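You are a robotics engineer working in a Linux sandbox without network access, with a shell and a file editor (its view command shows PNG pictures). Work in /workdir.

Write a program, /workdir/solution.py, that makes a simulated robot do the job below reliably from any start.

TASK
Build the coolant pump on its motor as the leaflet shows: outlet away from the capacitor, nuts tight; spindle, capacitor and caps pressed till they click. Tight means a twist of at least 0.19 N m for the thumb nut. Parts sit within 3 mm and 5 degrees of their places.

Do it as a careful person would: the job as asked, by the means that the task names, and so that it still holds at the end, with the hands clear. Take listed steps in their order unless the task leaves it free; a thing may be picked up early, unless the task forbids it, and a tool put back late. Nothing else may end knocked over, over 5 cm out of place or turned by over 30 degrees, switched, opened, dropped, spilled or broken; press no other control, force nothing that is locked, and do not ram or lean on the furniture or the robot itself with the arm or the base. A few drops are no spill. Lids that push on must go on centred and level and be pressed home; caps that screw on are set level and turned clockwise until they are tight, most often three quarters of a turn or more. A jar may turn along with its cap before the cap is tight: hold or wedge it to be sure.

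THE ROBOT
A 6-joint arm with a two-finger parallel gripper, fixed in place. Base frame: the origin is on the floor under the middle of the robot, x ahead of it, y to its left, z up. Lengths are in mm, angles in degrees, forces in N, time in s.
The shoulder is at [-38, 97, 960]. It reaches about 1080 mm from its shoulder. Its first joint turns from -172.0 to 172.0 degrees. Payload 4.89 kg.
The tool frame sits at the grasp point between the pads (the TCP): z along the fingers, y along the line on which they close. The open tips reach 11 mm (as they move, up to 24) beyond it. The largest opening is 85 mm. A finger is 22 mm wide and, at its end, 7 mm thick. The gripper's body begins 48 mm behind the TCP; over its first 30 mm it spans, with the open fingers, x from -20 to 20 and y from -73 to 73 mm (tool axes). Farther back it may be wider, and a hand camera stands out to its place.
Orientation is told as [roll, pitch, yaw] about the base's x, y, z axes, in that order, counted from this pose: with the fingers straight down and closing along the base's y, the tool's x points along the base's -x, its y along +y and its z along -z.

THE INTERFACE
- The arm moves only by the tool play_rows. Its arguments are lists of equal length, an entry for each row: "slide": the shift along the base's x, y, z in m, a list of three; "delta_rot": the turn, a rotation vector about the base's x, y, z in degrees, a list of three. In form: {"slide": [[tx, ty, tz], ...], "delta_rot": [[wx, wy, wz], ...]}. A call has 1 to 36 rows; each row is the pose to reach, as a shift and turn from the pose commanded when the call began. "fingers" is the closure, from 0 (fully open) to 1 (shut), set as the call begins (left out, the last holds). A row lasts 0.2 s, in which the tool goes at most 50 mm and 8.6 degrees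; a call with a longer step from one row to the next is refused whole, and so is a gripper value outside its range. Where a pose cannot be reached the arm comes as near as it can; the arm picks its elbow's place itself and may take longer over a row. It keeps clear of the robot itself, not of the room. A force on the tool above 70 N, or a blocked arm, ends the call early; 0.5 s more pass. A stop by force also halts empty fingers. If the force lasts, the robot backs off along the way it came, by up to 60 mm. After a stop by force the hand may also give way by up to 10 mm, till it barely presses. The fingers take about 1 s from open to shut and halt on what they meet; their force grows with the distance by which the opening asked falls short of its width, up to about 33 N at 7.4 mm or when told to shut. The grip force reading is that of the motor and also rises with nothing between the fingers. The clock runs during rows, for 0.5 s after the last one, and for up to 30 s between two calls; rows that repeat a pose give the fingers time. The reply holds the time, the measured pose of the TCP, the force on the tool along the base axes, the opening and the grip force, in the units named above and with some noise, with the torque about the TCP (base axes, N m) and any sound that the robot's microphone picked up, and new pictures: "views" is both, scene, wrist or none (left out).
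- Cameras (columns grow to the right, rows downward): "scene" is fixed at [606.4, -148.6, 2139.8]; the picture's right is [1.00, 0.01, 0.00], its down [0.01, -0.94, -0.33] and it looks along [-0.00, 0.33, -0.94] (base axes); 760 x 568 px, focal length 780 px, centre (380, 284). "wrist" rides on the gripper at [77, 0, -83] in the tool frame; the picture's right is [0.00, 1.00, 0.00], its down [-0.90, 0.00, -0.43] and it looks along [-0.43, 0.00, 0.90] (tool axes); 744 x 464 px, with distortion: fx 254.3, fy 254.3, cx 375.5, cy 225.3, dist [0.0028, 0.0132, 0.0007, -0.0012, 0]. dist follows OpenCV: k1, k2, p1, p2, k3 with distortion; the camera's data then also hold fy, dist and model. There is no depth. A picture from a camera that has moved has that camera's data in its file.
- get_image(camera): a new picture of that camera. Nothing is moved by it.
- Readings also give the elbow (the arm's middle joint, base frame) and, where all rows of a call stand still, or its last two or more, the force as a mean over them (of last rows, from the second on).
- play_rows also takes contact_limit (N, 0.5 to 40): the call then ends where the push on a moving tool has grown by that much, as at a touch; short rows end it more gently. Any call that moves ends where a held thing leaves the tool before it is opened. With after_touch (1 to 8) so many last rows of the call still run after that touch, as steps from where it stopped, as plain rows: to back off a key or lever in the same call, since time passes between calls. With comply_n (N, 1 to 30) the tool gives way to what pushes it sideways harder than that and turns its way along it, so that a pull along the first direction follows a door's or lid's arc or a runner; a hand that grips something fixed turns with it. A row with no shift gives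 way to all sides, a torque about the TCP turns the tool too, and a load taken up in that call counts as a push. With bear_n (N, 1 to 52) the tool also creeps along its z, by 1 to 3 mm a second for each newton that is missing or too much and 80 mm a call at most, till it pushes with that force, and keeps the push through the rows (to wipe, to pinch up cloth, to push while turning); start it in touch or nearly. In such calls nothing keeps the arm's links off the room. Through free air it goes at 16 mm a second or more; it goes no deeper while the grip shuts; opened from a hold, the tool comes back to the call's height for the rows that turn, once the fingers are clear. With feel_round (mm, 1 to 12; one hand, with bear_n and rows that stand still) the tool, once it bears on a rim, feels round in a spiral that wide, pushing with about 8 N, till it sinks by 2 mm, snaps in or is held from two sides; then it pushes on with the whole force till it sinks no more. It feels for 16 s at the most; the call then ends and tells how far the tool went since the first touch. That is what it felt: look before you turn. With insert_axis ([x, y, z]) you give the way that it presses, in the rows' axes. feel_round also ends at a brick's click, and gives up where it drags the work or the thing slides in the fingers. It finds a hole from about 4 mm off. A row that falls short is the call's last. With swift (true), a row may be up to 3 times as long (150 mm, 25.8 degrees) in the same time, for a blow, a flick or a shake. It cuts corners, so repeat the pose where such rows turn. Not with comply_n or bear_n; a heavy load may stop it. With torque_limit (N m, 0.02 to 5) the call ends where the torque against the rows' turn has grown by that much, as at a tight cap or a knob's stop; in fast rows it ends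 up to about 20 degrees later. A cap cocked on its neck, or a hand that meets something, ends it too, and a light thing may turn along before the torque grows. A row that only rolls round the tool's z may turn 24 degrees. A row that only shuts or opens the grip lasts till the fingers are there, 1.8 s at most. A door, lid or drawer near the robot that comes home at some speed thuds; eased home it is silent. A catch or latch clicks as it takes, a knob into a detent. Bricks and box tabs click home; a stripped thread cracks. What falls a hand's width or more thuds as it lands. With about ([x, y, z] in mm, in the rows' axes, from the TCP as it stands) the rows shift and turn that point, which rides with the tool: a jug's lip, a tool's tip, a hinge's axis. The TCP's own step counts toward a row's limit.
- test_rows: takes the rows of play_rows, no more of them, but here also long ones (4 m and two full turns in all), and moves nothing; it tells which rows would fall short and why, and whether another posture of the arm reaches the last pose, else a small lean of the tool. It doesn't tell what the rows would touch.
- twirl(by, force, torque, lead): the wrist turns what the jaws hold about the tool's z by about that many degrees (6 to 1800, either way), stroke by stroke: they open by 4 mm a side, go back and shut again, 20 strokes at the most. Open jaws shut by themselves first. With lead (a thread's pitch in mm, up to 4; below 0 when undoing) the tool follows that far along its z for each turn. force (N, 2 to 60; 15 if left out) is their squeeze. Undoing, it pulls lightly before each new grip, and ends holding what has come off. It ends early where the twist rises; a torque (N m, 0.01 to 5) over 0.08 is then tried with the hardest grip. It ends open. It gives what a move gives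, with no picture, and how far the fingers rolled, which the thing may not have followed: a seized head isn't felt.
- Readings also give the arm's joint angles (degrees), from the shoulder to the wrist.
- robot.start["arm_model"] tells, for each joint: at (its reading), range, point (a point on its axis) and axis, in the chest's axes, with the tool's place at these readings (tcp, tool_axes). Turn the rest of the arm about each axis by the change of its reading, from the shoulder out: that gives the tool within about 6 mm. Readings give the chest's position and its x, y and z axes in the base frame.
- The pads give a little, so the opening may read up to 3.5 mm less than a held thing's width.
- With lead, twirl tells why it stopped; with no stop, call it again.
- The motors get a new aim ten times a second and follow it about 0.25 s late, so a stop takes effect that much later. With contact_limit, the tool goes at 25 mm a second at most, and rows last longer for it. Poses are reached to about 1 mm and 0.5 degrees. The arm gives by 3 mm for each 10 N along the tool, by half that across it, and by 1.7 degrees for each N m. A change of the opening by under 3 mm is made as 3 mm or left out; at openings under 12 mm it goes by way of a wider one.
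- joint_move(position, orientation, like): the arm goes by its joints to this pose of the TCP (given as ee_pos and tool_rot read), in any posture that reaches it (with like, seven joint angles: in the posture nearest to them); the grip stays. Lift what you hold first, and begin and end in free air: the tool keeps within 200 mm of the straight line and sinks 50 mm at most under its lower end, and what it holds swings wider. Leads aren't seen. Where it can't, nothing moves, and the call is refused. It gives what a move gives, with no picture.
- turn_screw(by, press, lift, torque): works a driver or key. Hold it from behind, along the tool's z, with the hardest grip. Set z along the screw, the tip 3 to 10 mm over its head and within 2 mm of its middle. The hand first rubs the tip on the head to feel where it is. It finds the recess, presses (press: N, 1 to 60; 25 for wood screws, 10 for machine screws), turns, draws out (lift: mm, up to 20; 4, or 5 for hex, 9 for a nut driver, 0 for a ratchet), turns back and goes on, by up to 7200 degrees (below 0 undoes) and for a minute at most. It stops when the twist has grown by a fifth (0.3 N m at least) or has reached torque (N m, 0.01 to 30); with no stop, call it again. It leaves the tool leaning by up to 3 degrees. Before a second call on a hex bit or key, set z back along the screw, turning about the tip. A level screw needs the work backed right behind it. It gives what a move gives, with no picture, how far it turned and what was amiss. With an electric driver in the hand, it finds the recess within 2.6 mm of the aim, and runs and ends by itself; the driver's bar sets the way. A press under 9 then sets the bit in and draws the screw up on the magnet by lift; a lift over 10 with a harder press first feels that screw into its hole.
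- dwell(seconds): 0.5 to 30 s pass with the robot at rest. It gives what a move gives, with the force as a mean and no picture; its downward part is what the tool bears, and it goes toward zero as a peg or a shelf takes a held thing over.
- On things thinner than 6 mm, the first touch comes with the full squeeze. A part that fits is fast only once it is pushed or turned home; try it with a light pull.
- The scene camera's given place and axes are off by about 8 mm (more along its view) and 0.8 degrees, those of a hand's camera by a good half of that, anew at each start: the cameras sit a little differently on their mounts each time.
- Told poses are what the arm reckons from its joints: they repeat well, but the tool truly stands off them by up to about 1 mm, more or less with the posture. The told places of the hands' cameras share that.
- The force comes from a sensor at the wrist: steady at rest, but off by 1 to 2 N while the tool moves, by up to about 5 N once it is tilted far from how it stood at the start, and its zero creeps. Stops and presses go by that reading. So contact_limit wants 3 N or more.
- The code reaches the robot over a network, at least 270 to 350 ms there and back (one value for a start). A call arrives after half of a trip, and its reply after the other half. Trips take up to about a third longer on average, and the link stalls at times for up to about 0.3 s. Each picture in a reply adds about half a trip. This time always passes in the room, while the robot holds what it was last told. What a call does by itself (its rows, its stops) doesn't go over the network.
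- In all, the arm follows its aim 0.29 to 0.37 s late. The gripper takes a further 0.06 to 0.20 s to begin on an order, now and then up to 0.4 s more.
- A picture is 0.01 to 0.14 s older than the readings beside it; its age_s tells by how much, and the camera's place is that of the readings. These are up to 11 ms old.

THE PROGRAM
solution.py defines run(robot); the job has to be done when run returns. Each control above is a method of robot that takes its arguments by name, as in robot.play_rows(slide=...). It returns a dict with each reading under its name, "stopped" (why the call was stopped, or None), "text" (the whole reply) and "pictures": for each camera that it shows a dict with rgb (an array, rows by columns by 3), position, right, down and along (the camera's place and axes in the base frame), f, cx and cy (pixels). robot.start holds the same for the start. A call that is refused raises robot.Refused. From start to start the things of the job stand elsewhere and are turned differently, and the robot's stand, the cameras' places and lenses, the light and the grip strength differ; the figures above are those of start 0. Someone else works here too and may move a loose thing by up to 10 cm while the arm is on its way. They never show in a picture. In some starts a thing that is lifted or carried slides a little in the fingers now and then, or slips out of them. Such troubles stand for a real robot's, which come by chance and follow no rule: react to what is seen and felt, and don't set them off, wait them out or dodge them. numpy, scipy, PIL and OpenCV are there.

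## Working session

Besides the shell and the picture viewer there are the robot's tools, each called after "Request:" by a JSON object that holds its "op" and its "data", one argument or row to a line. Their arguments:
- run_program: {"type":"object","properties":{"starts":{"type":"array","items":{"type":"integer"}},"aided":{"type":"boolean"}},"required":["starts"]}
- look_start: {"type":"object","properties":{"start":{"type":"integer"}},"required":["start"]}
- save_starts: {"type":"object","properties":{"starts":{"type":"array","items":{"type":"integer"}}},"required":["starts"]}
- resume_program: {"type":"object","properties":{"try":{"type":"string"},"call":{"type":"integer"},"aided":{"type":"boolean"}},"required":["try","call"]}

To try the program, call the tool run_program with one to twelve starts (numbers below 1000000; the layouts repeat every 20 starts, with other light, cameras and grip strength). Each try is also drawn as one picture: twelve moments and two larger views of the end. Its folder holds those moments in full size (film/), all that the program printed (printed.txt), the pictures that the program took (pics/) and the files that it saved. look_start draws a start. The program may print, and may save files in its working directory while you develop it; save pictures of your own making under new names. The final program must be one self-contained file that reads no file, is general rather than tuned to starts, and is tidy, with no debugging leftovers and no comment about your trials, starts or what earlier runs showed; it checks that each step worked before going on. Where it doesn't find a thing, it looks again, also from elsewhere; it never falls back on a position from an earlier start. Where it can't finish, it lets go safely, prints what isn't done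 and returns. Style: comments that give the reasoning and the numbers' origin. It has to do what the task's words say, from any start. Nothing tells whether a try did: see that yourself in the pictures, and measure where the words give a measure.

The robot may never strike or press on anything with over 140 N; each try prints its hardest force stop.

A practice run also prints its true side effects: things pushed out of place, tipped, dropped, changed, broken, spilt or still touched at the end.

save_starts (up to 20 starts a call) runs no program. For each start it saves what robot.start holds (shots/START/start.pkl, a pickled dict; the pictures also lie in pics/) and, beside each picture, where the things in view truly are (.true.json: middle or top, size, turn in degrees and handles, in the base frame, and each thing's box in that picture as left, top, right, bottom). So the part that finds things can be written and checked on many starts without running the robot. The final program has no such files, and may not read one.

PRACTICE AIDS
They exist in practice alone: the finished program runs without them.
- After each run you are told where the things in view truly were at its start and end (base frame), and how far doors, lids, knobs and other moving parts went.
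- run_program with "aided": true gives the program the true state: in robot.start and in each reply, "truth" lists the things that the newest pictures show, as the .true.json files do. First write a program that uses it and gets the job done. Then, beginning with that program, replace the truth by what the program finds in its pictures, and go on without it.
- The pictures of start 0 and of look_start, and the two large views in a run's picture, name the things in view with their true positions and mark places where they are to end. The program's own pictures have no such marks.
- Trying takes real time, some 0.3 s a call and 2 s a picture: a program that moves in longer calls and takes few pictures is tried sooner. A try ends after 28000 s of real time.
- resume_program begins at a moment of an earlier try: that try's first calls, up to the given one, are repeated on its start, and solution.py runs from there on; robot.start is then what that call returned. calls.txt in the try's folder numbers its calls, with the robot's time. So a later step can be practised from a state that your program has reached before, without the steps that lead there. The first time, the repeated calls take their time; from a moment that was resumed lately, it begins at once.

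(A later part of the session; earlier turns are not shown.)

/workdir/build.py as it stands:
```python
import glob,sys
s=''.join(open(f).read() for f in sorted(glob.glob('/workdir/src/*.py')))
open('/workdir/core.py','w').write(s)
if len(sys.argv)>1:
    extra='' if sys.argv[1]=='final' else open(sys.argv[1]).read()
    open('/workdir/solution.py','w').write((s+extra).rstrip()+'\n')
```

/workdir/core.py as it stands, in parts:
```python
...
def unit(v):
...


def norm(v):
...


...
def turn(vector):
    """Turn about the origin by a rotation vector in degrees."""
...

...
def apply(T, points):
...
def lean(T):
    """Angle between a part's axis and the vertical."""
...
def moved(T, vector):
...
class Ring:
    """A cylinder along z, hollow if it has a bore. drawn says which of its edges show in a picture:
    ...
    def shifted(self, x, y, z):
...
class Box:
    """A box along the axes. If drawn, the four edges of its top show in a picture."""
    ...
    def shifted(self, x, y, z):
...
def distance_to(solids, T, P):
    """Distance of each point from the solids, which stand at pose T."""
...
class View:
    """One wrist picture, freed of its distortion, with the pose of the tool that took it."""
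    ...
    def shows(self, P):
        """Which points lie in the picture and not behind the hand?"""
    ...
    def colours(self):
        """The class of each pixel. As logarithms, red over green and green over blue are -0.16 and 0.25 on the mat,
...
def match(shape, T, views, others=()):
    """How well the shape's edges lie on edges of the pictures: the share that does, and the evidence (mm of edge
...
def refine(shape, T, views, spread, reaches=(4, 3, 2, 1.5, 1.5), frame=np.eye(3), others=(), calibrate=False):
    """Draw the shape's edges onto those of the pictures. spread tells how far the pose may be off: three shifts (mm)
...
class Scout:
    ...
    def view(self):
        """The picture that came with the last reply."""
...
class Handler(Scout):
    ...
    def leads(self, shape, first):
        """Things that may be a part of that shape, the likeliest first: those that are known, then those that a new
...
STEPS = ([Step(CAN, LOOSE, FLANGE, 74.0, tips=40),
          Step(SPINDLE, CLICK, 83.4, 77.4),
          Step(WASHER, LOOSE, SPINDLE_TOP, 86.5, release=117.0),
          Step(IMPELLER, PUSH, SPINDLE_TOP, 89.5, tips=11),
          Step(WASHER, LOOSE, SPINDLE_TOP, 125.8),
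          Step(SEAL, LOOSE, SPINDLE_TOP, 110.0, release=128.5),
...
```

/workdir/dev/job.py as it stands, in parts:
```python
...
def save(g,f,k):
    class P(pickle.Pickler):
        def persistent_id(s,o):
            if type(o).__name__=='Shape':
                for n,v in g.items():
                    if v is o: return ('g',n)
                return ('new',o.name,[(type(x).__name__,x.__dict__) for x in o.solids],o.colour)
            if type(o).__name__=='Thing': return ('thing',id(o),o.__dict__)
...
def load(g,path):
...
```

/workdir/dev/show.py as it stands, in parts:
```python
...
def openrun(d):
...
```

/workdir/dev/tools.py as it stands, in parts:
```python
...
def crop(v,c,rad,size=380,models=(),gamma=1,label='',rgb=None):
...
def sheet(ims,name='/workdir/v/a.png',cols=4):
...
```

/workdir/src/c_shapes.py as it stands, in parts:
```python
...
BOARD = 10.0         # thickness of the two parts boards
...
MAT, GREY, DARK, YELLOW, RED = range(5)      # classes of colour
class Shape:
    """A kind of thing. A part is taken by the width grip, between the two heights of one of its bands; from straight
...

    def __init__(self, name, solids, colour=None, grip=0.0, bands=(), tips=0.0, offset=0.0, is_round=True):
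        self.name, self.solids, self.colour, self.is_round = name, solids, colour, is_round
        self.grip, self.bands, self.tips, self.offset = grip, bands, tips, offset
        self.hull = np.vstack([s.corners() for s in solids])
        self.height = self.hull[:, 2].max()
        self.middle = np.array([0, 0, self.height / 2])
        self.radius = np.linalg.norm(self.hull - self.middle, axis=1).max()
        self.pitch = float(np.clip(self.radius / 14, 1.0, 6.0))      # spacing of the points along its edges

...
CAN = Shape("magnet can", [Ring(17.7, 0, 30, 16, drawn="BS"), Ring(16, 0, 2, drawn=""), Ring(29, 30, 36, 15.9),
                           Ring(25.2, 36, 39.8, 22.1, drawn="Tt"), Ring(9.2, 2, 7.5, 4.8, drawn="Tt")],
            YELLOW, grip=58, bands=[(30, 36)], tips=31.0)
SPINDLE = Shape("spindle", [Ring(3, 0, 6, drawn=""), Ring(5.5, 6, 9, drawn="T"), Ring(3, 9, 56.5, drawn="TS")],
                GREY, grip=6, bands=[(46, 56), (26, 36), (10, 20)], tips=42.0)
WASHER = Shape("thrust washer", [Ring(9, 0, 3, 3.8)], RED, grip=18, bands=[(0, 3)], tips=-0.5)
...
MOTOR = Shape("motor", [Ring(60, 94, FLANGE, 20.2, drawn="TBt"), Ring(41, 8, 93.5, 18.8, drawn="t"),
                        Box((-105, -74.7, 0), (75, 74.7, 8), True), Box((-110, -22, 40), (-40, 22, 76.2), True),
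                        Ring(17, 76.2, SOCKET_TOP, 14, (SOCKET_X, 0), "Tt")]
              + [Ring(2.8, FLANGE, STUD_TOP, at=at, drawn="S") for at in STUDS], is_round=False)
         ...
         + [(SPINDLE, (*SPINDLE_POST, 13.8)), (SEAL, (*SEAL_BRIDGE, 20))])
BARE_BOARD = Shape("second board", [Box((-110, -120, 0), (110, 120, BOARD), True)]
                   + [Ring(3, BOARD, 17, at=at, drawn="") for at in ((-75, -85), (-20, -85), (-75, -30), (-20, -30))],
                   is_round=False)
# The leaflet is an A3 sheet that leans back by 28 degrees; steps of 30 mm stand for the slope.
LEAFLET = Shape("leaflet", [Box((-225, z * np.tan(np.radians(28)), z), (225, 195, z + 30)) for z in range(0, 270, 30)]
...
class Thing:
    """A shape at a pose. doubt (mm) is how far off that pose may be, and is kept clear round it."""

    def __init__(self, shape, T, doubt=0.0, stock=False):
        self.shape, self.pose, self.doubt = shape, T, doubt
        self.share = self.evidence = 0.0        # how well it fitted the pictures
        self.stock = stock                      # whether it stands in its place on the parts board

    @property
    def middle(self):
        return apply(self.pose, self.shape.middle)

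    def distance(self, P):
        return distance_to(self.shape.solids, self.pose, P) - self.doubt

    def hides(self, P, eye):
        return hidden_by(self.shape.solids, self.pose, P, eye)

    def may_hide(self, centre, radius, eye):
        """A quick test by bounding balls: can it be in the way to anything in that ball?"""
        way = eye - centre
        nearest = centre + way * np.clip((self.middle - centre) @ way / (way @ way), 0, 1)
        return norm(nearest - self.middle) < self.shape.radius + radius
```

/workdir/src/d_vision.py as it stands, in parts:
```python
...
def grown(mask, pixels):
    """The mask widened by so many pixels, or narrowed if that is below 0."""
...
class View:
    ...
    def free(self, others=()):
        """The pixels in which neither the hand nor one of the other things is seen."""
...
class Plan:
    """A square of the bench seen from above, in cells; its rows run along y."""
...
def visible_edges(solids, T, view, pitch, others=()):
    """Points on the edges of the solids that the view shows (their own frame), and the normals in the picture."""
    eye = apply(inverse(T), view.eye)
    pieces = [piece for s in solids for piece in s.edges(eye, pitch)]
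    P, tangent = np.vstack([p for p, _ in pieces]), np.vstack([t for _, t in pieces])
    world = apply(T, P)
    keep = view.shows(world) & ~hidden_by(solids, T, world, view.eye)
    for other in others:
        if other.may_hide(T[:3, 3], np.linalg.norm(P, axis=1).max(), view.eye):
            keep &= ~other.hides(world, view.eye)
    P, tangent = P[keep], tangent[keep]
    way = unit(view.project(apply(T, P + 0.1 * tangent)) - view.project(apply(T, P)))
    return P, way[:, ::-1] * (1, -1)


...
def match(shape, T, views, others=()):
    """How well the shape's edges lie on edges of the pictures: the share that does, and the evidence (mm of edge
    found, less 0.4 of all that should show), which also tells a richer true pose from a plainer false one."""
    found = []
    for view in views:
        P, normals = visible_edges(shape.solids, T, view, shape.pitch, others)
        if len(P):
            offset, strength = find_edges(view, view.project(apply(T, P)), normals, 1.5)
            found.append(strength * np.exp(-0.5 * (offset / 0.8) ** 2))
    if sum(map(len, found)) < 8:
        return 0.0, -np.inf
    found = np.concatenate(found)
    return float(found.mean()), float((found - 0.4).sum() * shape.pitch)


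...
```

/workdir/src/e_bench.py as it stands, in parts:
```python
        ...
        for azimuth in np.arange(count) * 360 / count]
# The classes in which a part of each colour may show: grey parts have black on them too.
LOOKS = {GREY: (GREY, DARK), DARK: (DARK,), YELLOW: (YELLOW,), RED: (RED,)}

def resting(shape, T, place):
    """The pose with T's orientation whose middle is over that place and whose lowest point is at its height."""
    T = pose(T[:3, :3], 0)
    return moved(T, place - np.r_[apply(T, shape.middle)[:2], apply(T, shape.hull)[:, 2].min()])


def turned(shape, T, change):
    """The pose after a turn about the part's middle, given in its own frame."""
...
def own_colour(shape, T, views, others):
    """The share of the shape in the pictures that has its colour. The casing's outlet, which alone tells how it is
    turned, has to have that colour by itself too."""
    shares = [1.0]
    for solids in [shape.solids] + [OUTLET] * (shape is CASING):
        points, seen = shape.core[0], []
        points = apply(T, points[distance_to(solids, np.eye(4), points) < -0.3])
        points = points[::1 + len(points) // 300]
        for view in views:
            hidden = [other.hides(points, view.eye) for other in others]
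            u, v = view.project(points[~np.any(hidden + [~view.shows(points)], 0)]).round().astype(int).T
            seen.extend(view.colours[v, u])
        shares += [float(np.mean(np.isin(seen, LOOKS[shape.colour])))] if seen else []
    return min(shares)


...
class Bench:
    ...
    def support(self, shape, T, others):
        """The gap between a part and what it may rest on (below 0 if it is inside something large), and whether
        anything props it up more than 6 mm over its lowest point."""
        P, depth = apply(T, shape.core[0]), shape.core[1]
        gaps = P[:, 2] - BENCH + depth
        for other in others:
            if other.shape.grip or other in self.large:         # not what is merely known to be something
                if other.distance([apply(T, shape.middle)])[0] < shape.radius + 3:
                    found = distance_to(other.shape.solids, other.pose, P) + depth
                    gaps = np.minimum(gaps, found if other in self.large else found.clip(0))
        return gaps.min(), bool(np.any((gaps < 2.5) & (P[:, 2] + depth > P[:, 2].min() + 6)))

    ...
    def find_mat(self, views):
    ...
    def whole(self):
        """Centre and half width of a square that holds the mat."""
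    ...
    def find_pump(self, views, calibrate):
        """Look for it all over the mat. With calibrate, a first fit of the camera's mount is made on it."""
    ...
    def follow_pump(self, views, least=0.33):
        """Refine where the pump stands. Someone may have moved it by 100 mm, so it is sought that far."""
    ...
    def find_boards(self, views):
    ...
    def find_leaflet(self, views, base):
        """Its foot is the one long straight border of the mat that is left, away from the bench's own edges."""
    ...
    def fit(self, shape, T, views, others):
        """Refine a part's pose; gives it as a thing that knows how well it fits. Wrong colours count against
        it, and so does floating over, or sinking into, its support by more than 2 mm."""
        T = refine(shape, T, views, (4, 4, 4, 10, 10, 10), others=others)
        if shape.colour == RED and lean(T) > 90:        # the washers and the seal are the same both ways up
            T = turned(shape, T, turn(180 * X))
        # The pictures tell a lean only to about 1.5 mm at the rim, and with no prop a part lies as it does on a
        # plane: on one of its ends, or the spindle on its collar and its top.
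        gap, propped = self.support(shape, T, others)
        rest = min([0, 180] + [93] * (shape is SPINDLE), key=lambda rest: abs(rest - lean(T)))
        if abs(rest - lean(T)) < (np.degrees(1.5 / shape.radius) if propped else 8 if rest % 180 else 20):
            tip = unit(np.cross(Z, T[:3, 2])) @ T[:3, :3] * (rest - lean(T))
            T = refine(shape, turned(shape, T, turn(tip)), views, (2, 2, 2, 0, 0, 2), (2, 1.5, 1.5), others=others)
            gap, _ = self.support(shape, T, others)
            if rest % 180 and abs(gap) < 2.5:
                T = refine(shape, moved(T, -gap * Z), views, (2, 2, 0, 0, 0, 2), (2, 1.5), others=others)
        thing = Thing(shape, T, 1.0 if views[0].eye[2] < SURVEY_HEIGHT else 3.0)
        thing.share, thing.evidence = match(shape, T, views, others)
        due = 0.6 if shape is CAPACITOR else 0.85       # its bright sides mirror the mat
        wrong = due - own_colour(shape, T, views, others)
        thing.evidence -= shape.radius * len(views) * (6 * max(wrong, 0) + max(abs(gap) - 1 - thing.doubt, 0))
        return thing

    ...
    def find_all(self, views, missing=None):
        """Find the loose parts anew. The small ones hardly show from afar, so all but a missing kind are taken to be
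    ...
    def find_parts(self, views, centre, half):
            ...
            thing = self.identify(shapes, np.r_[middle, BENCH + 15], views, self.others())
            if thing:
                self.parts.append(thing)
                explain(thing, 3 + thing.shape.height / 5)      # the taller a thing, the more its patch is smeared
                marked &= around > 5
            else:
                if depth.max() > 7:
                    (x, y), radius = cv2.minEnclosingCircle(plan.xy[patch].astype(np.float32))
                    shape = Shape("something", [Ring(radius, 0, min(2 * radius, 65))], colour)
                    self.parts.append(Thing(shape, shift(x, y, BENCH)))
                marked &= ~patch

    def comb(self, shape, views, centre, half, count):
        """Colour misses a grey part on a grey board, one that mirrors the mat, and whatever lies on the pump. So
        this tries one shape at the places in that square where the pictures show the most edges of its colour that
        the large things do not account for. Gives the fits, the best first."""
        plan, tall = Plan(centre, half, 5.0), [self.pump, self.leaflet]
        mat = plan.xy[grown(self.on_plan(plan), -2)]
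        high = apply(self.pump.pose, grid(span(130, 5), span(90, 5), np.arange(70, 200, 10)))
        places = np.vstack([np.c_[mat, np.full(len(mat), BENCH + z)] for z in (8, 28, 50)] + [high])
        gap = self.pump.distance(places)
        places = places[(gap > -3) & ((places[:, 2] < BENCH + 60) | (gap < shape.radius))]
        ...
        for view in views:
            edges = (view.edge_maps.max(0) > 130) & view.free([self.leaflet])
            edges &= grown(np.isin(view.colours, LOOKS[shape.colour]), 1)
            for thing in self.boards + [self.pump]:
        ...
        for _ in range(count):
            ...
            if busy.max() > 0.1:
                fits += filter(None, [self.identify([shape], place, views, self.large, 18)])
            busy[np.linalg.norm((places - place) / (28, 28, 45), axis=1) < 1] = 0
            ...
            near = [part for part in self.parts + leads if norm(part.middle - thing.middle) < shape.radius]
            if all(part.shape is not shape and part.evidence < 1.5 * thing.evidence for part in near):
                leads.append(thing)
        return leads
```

```bash
cd /workdir && python3 - <<'E'
from dev.ed import *
p='src/c_shapes.py'
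cut(p,'BARE_BOARD = ','# The leaflet is an A3','''BARE_BOARD = Shape("second board", [Box((-110, -120, 0), (110, 120, BOARD), True)], is_round=False)
''')
p='src/e_bench.py'
cut(p,'        # The pictures tell a lean only','        thing = Thing(shape, T, 1.0 if','''        # A small part's lean hardly shows. With no prop it lies as it does on a plane: on one of its ends, or the
        # spindle on its collar and its top. That pose is taken unless it fits clearly worse.
        gap, propped = self.support(shape, T, others)
        rest = min([0, 180] + [93] * (shape is SPINDLE), key=lambda rest: abs(rest - lean(T)))
        if abs(rest - lean(T)) < 20:
            flat = turned(shape, T, turn(unit(np.cross(Z, T[:3, 2])) @ T[:3, :3] * (rest - lean(T))))
            flat = refine(shape, flat, views, (2, 2, 2, 0, 0, 2), (2, 1.5, 1.5), others=others)
            flat_gap, _ = self.support(shape, flat, others)
            if rest % 180 and abs(flat_gap) < 2.5:      # a lying rod's height hardly shows either
                flat = refine(shape, moved(flat, -flat_gap * Z), views, (2, 2, 0, 0, 0, 2), (2, 1.5), others=others)
            loss = match(shape, T, views, others)[0] - match(shape, flat, views, others)[0]
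            if loss < (0.04 if propped else 0.12):
                T, gap = flat, flat_gap
''')
E
python3 build.py && (time python3 -m dev.close_test > v/close_print.txt) 2>&1 | grep real; python3 dev/cmp.py | tail -10
cat > dev/lost_test.py <<'E'
"""comb + identify on the recorded drops of run 030"""
from dev.show import *
import multiprocessing as mp,time
CASES=[(58,SPINDLE,(523,335,849),34,96,1),(60,SPINDLE,(599,375,855),85,112,1),(62,SPINDLE,(315,446,844),47,137,1),(48,SPINDLE,(489,495,769),0,262,1),
       (53,CAN,(504,322,855),40,32,0),(59,CAN,(404,370,855),22,34,0),(57,SPINDLE,(350,464,745),93,81,1),(56,SPINDLE,(225,720,749),79,200,1),(47,SPINDLE,(372,648,782),0,67,1),(63,SPINDLE,(359,641,782),0,57,1),(49,CAN,(675,379,773),69,49,0)]
def setup(s,first,k):
    d=f'030_start{s}'; R,lens,L=openrun(d); S=pickle.load(open(f'runs/{d}/shots.pkl','rb'))
    surv=[]; loc=[]
    for t,c,r in S:
        if c<first: continue
        if 'survey' in t and not loc: surv.append(View(r,lens))
        elif surv and len(loc)<2: loc.append(View(r,lens))
    b=Bench(); b.find_mat(surv); b.find_pump(surv,False); b.find_boards(surv); b.find_leaflet(surv,np.array([60,0,0.]))
    b.follow_pump(loc) if norm((loc[0].eye-b.pump.middle)[:2])<150 else None
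    if k: b.pump.shape=Shape('pump',MOTOR.solids+[x.shifted(0,0,74) for x in CAN.solids],is_round=False)
    b.wanted=[x.shape for x in STEPS[k:]]
    return b,surv,loc
def f(case):
    cv2.setNumThreads(1)
    s,sh,c,tilt,first,k=case; b,surv,loc=setup(s,first,k); out=f'{s} {sh.name} {c} {tilt}'
    fm=lambda ps:' '.join(f"({norm(p.middle-c):.0f} l{lean(p.pose):.0f} ev{p.evidence:.0f} sh{p.share:.2f})" for p in ps)
    t0=time.time(); b.find_all(surv,sh); out+=f'\n   survey {time.time()-t0:.0f}s '+fm([p for p in b.parts if p.shape is sh]); b.parts=[p for p in b.parts if p.shape is not sh]
    t0=time.time(); L=b.comb(sh,surv,*b.whole(),20); out+=f'\n   comb {time.time()-t0:.0f}s '+fm(L)
    t0=time.time(); L=b.comb(sh,loc,b.pump.middle,150,8); out+=f'\n   pump {time.time()-t0:.0f}s '+fm(L)
    return out
if __name__=='__main__':
    with mp.Pool(2) as P:
        for o in P.imap(f,[c for c in CASES if str(c[0]) in sys.argv[1:] or len(sys.argv)<2]): print(o,flush=True)
E
timeout 420 python3 -m dev.lost_test
```

```text
real	1m32.493s
v/close.txt
  capacitor      n 19 d 0.79/1.8 lean 0.8/2.1 ev 217/107 t 2.8
  casing         n 7 d 0.66/1.0 lean 0.2/0.5 ev 1139/927 t 3.9
  impeller       n 7 d 0.77/1.5 lean 0.0/0.1 ev 167/151 t 1.3
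  magnet can     n 8 d 0.55/1.2 lean 0.1/0.5 ev 384/246 t 2.0
  port cap       n 16 d 0.84/1.5 lean 0.4/1.4 ev 180/124 t 1.9
  seal           n 7 d 1.02/1.2 lean 0.0/0.0 ev 342/289 t 0.2
  spindle        n 8 d 0.54/0.8 lean 0.0/0.0 ev 71/3 t 0.2
  thrust washer  n 13 d 0.67/1.3 lean 0.0/0.0 ev 116/95 t 0.2
  thumb nut      n 17 d 0.83/1.4 lean 0.2/1.4 ev 141/75 t 2.0
58 spindle (523, 335, 849) 34
   survey 24s 
   comb 23s (299 l27 ev43 sh0.50) (67 l80 ev25 sh0.46) (399 l6 ev25 sh0.46) (370 l41 ev17 sh0.44) (345 l125 ev13 sh0.45)
   pump 19s (82 l156 ev25 sh0.73)
60 spindle (599, 375, 855) 85
   survey 25s 
   comb 22s (2 l88 ev74 sh0.60) (459 l116 ev29 sh0.48) (417 l52 ev16 sh0.44) (357 l37 ev5 sh0.41) (429 l34 ev1 sh0.40)
   pump 17s (1 l94 ev81 sh0.69) (96 l83 ev13 sh0.52) (85 l81 ev0 sh0.40)
62 spindle (315, 446, 844) 47
   survey 24s 
   comb 17s (298 l0 ev29 sh0.47) (361 l160 ev28 sh0.49) (274 l150 ev26 sh0.50) (93 l48 ev20 sh0.54) (389 l52 ev19 sh0.45)
   pump 21s (6 l142 ev75 sh0.73) (73 l25 ev21 sh0.55) (64 l135 ev21 sh0.66) (80 l124 ev5 sh0.44)
48 spindle (489, 495, 769) 0
   survey 21s 
   comb 22s (424 l50 ev75 sh0.57) (460 l85 ev75 sh0.57) (516 l16 ev44 sh0.50) (548 l127 ev37 sh0.50) (507 l32 ev29 sh0.47) (138 l7 ev25 sh0.47)
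   pump 14s (6 l8 ev37 sh0.68) (101 l30 ev25 sh0.57)
53 magnet can (504, 322, 855) 40
   survey 30s 
   comb 55s 
   pump 53s (79 l82 ev48 sh0.60) (96 l82 ev41 sh0.62) (1 l40 ev36 sh0.43)
59 magnet can (404, 370, 855) 22
   survey 27s 
   comb 55s (584 l41 ev65 sh0.52) (3 l24 ev40 sh0.42) (706 l43 ev9 sh0.45)
   pump 42s (1 l21 ev108 sh0.48) (103 l79 ev37 sh0.64)
57 spindle (350, 464, 745) 93
   survey 28s 
   comb 21s (7 l91 ev160 sh0.78) (456 l53 ev60 sh0.56) (253 l14 ev56 sh0.77) (229 l96 ev46 sh0.51) (395 l0 ev34 sh0.50) (377 l32 ev22 sh0.47) (330 l156 ev9 sh0.43) (368 l56 ev2 sh0.41)
   pump 12s (1 l93 ev95 sh0.75) (163 l72 ev20 sh0.79) (160 l31 ev2 sh0.41) (238 l26 ev0 sh0.49)
56 spindle (225, 720, 749) 79
   survey 29s 
   comb 20s (4 l77 ev149 sh0.74) (379 l65 ev87 sh0.60) (233 l21 ev46 sh0.61) (419 l81 ev31 sh0.47) (799 l31 ev25 sh0.46) (859 l54 ev12 sh0.43) (331 l88 ev3 sh0.41)
   pump 14s (336 l146 ev22 sh0.61)
47 spindle (372, 648, 782) 0
   survey 27s 
   comb 26s (106 l94 ev80 sh0.62) (377 l44 ev72 sh0.56) (436 l31 ev35 sh0.48) (386 l29 ev16 sh0.44) (56 l149 ev2 sh0.60)
   pump 13s (157 l24 ev21 sh0.55)
63 spindle (359, 641, 782) 0
   survey 22s 
   comb 17s (371 l75 ev68 sh0.56) (475 l152 ev39 sh0.52) (447 l31 ev30 sh0.47) (332 l111 ev24 sh0.46) (163 l102 ev20 sh0.45)
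   pump 12s (371 l24 ev26 sh0.58) (363 l104 ev13 sh0.53) (373 l148 ev10 sh0.62)
```

```bash
cd /workdir && cat > dev/t1.py <<'E'
from dev.show import *
ims=[]
pal=np.array([(0,160,0),(160,160,160),(30,30,30),(255,255,0),(255,0,0),(255,255,255)],'f4')
for s,calls,c in ((58,(109,110),(523,335,849)),(62,(151,152),(315,446,844)),(47,(63,62),(372,648,782)),(57,(84,97),(350,464,745)),(63,(51,52),(359,641,782))):
    d=f'030_start{s}'; R,lens,L=openrun(d)
    for k in calls:
        k=min(R,key=lambda x:abs(x-k)); v=View(R[k],lens); g=cv2.GaussianBlur(v.image,(0,0),.8)*lens.gains; m=np.median(g[v.colours==MAT][:,1])
        cl=v.colours.copy(); cl[(cl==GREY)&(g[...,1]>1.5*m)]=5
        ims+=[crop(v,c,50,230,label=f'{s} {k} m{m:.0f}'),crop(v,c,50,230,rgb=pal[cl])]
sheet(ims,cols=4)
E
python3 -m dev.t1
```

```text
(no output)
```

View /workdir/v/a.png

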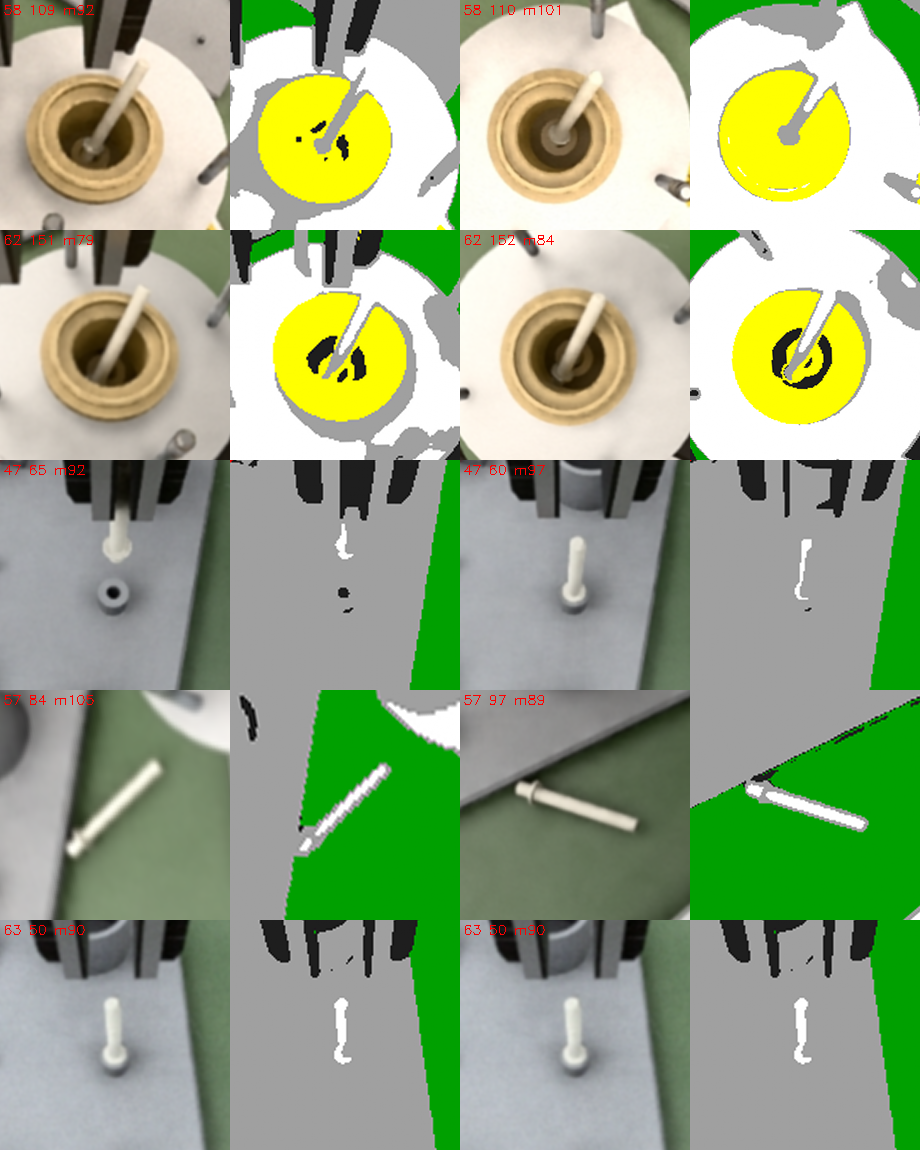

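```bash
cd /workdir && python3 - <<'E'
from dev.ed import *
import re
p='src/c_shapes.py'
sub(p,'''    def __init__(self, name, solids, colour=None, grip=0.0, bands=(), tips=0.0, offset=0.0, is_round=True):
        self.name, self.solids, self.colour, self.is_round = name, solids, colour, is_round
''','''    def __init__(self, name, solids, colours=(), grip=0.0, bands=(), tips=0.0, offset=0.0, is_round=True):
        self.name, self.solids, self.colours, self.is_round = name, solids, colours, is_round
''')
sub(p,'''[Ring(3, 0, 6, drawn=""), Ring(5.5, 6, 9, drawn="T"), Ring(3, 9, 56.5, drawn="TS")],
                GREY, grip''','''[Ring(3, 0, 6, drawn="BS"), Ring(5.5, 6, 9), Ring(3, 9, 56.5, drawn="TS")],
                [GREY], grip''')
s=open(p).read()
s=s.replace('GREY, grip','[GREY, DARK], grip'); s=re.sub(r'(?<![\[ ,]\[)\b(YELLOW|RED|DARK), grip',r'[\1], grip',s); open(p,'w').write(s)
p='src/e_bench.py'
cut(p,'# The classes in which a part','\n\ndef resting','')
sub(p,'LOOKS[shape.colour])))]','shape.colours)))]')
sub(p,'if shape.colour == RED and lean','if RED in shape.colours and lean')
sub(p,'min(2 * radius, 65))], colour)','min(2 * radius, 65))], [colour])')
sub(p,'''view.free([self.leaflet])
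            edges &= grown(np.isin(view.colours, LOOKS[shape.colour]), 1)''','''view.free([self.leaflet] + sure)
            edges &= grown(np.isin(view.colours, shape.colours), 1)''')
sub(p,'''        plan, tall = Plan(centre, half, 5.0), [self.pump, self.leaflet]
''','''        plan, tall = Plan(centre, half, 5.0), [self.pump, self.leaflet]
        sure = [part for part in self.parts if part.sure]
''')
sub(p,'views, self.large, 18)])','views, self.large + sure, 18)])')
sub(p,'''        for other in others:
            if other.shape.grip or other in self.large:         # not what is merely known to be something
                if other.distance([apply(T, shape.middle)])[0] < shape.radius + 3:
                    found = distance_to(other.shape.solids, other.pose, P) + depth
                    gaps = np.minimum(gaps, found if other in self.large else found.clip(0))
''','''        for other in others:
            if (other.sure or other in self.large) and other.distance([apply(T, shape.middle)])[0] < shape.radius + 3:
                found = distance_to(other.shape.solids, other.pose, P) + depth
                gaps = np.minimum(gaps, found if other in self.large else np.minimum(found + 3, found.clip(0)))
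''')
sub(p,'''(below 0 if it is inside something large), and whether
        anything props it up more than 6 mm over its lowest point."""''','''(below 0 if it is inside something), and whether anything
        props it up more than 6 mm over its lowest point. Other parts may be 3 mm off where they were seen."""''')
sub(p,'''            if all(part.shape is not shape and part.evidence < 1.5 * thing.evidence for part in near):
                leads.append(thing)''','''            if all(part.shape is not shape for part in near):
                leads.append(thing)''')
p='src/c_shapes.py'
sub(p,'''    def distance(self, P):
        return distance_to(self.shape.solids, self.pose, P) - self.doubt
''','''    @property
    def sure(self):
        """True fits gather 3 to 20 times the part's radius as evidence; chance fits hardly reach 2.5 times."""
        return self.evidence > 2.5 * self.shape.radius

    def distance(self, P):
        return distance_to(self.shape.solids, self.pose, P) - self.doubt
''')
p='src/d_vision.py'
sub(p,'''    return float(found.mean()), float((found - 0.4).sum() * shape.pitch)''','''    due = 0.3 if shape is CAN else 0.4      # the can's inner rims are faint
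    return float(found.mean()), float((found - due).sum() * shape.pitch)''')
sub('dev/job.py',"o.solids],o.colour)","o.solids],o.colours)")
sub('dev/lost_test.py',"c,tilt,first,k=case;","c,tilt,first,k=case; c=np.array(c);")
sub('dev/lost_test.py',"b.parts=[p for p in b.parts if p.shape is not sh]","out+=' near '+str([(p.shape.name,round(p.evidence)) for p in b.parts if norm(p.middle-c)<45])+' unsure '+str([(p.shape.name,round(p.evidence/p.shape.radius,1)) for p in b.parts if p.evidence and not p.sure]); b.parts=[p for p in b.parts if p.shape is not sh]")
sub('dev/lost_test.py','''f"({norm(p.middle-c):.0f} l''','''f"({norm(p.middle-c):.0f}{p.middle.round().astype(int) if norm(p.middle-c)>10 and p.evidence>40 else ''} l''')
E
grep -n "colour\b\|LOOKS" src/*.py | grep -v "#\|\"\"\"" | cut -c1-150; grep -n "grip=" src/c_shapes.py | cut -c1-150; python3 build.py; timeout 570 python3 -m dev.lost_test
```

```text
src/d_vision.py:182:    colour = sum(sample(view.image, line + k * aside) for k in (-1, 0, 1)) / 3
src/d_vision.py:183:    slope = np.linalg.norm(colour[:, 2:] - colour[:, :-2], axis=2)
src/d_vision.py:185:    contrast = slope[:, 1:-1] / (colour[:, 2:-2].mean(2) + 25)
src/e_bench.py:31:def own_colour(shape, T, views, others):
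src/e_bench.py:47:def suspects(colour, area, thickness):
src/e_bench.py:50:    if thickness > 55 or (area > 4500 and colour != DARK):
src/e_bench.py:52:    if colour == RED:
src/e_bench.py:54:    if colour == YELLOW:
src/e_bench.py:56:    if area > 3000 and colour == DARK:
src/e_bench.py:207:        wrong = due - own_colour(shape, T, views, others)
src/e_bench.py:259:        return part.share > 0.25 and own_colour(shape, part.pose, views, ()) > 0.4
src/e_bench.py:303:            colour = 1 + int(votes[1:, blob & (depth >= 0.5 * depth.max())].sum(1).argmax())
src/e_bench.py:305:            patch = blob & (around < max(3 * depth.max(), 20 if colour == YELLOW else 62))
src/e_bench.py:306:            shapes = [shape for shape in suspects(colour, patch.sum() * plan.cell ** 2, depth.max())
src/e_bench.py:317:                    shape = Shape("something", [Ring(radius, 0, min(2 * radius, 65))], [colour])
src/e_bench.py:323:        this tries one shape at the places in that square where the pictures show the most edges of its colour that
src/h_handler.py:56:        alike = [shape for shape in dict.fromkeys(bench.wanted) if part.shape.colour in LOOKS[shape.colour]]
src/i_job.py:221:        part.share, colour = match(shape, part.pose, views, others)[0], own_colour(shape, part.pose, views, others)
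src/i_job.py:222:        log('locate', (inverse(self.place(step, step.seat)) @ part.pose)[:3, 3], lean(part.pose), part.share, colour)
src/i_job.py:224:        there = colour > 0.4 and part.share > 0.2
24:    def __init__(self, name, solids, colours=(), grip=0.0, bands=(), tips=0.0, offset=0.0, is_round=True):
44:            [YELLOW], grip=58, bands=[(30, 36)], tips=31.0)
46:                [GREY], grip=6, bands=[(46, 56), (26, 36), (10, 20)], tips=42.0)
47:WASHER = Shape("thrust washer", [Ring(9, 0, 3, 3.8)], [RED], grip=18, bands=[(0, 3)], tips=-0.5)
49:                              Ring(8.6, 29, 36.3, 3, drawn="Tt")], [GREY, DARK], grip=42, bands=[(27, 33)], tips=26.5)
50:SEAL = Shape("seal", [Ring(29, 1.2, 2.3, 25.4, drawn="Tt")], [RED], grip=5.6, bands=[(0, 3.5)], tips=-1.5, offset=26.3)
54:               [DARK], grip=20.6, bands=[(52, 73)], tips=46.0, is_round=False)
56:            [YELLOW], grip=25, bands=[(5.3, 15)], tips=6.0)
58:            [YELLOW], grip=28, bands=[(0, 15.7)], tips=3.0)
61:                                Ring(12.4, 40, 57.2, drawn="TS")], [GREY, DARK], grip=25, tips=36.0,
58 spindle [523 335 849] 34
   survey 25s  near [] unsure []
   comb 29s (1 l33 ev108 sh0.65) (121 l93 ev35 sh0.47) (116 l96 ev7 sh0.71)
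   pump 11s 
60 spindle [599 375 855] 85
   survey 25s  near [] unsure [('capacitor', np.float64(1.5))]
   comb 27s (7 l91 ev63 sh0.53) (546[488 901 758] l62 ev49 sh0.58) (145 l55 ev34 sh0.55) (620 l90 ev10 sh0.42)
   pump 27s (4 l92 ev65 sh0.57)
62 spindle [315 446 844] 47
   survey 23s  near [] unsure []
   comb 24s (512[-114  708  743] l91 ev44 sh0.48) (482 l90 ev37 sh0.47) (275 l79 ev22 sh0.46) (429 l89 ev11 sh0.44) (213 l70 ev4 sh0.41)
   pump 20s (1 l46 ev79 sh0.68)
48 spindle [489 495 769] 0
   survey 21s  near [] unsure []
   comb 41s (1 l0 ev117 sh0.62) (422[416 911 761] l51 ev89 sh0.61) (472 l99 ev34 sh0.46) (111 l29 ev21 sh0.45) (93 l54 ev3 sh0.47)
   pump 15s (3 l8 ev49 sh0.67)
53 magnet can [504 322 855] 40
   survey 26s  near [] unsure []
   comb 76s 
   pump 56s (79[438 340 815] l82 ev48 sh0.60) (96[443 327 781] l82 ev41 sh0.62) (1 l40 ev36 sh0.43)
59 magnet can [404 370 855] 22
   survey 25s  near [] unsure []
   comb 74s (584[971 477 765] l41 ev65 sh0.52) (620[1010  469  769] l135 ev60 sh0.53) (3 l24 ev40 sh0.42) (706 l43 ev9 sh0.45)
   pump 47s (1 l21 ev108 sh0.48) (103 l79 ev37 sh0.64)
57 spindle [350 464 745] 93
   survey 31s  near [] unsure []
   comb 32s (4 l99 ev199 sh0.75) (421[378 884 752] l68 ev94 sh0.57) (256 l13 ev40 sh0.61)
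   pump 25s (1 l86 ev108 sh0.70)
56 spindle [225 720 749] 79
   survey 31s  near [] unsure [('capacitor', np.float64(1.3))]
   comb 22s (4 l75 ev151 sh0.67) (380[ 450 1026  753] l64 ev82 sh0.55) (379 l48 ev38 sh0.47)
   pump 6s 
47 spindle [372 648 782] 0
   survey 27s  near [('spindle', 0)] unsure []
   comb 42s (111[462 587 805] l117 ev45 sh0.55)
   pump 23s (1 l0 ev36 sh0.51)
63 spindle [359 641 782] 0
   survey 25s  near [('spindle', 0)] unsure []
   comb 23s (360[419 994 752] l68 ev89 sh0.57)
   pump 17s 
```

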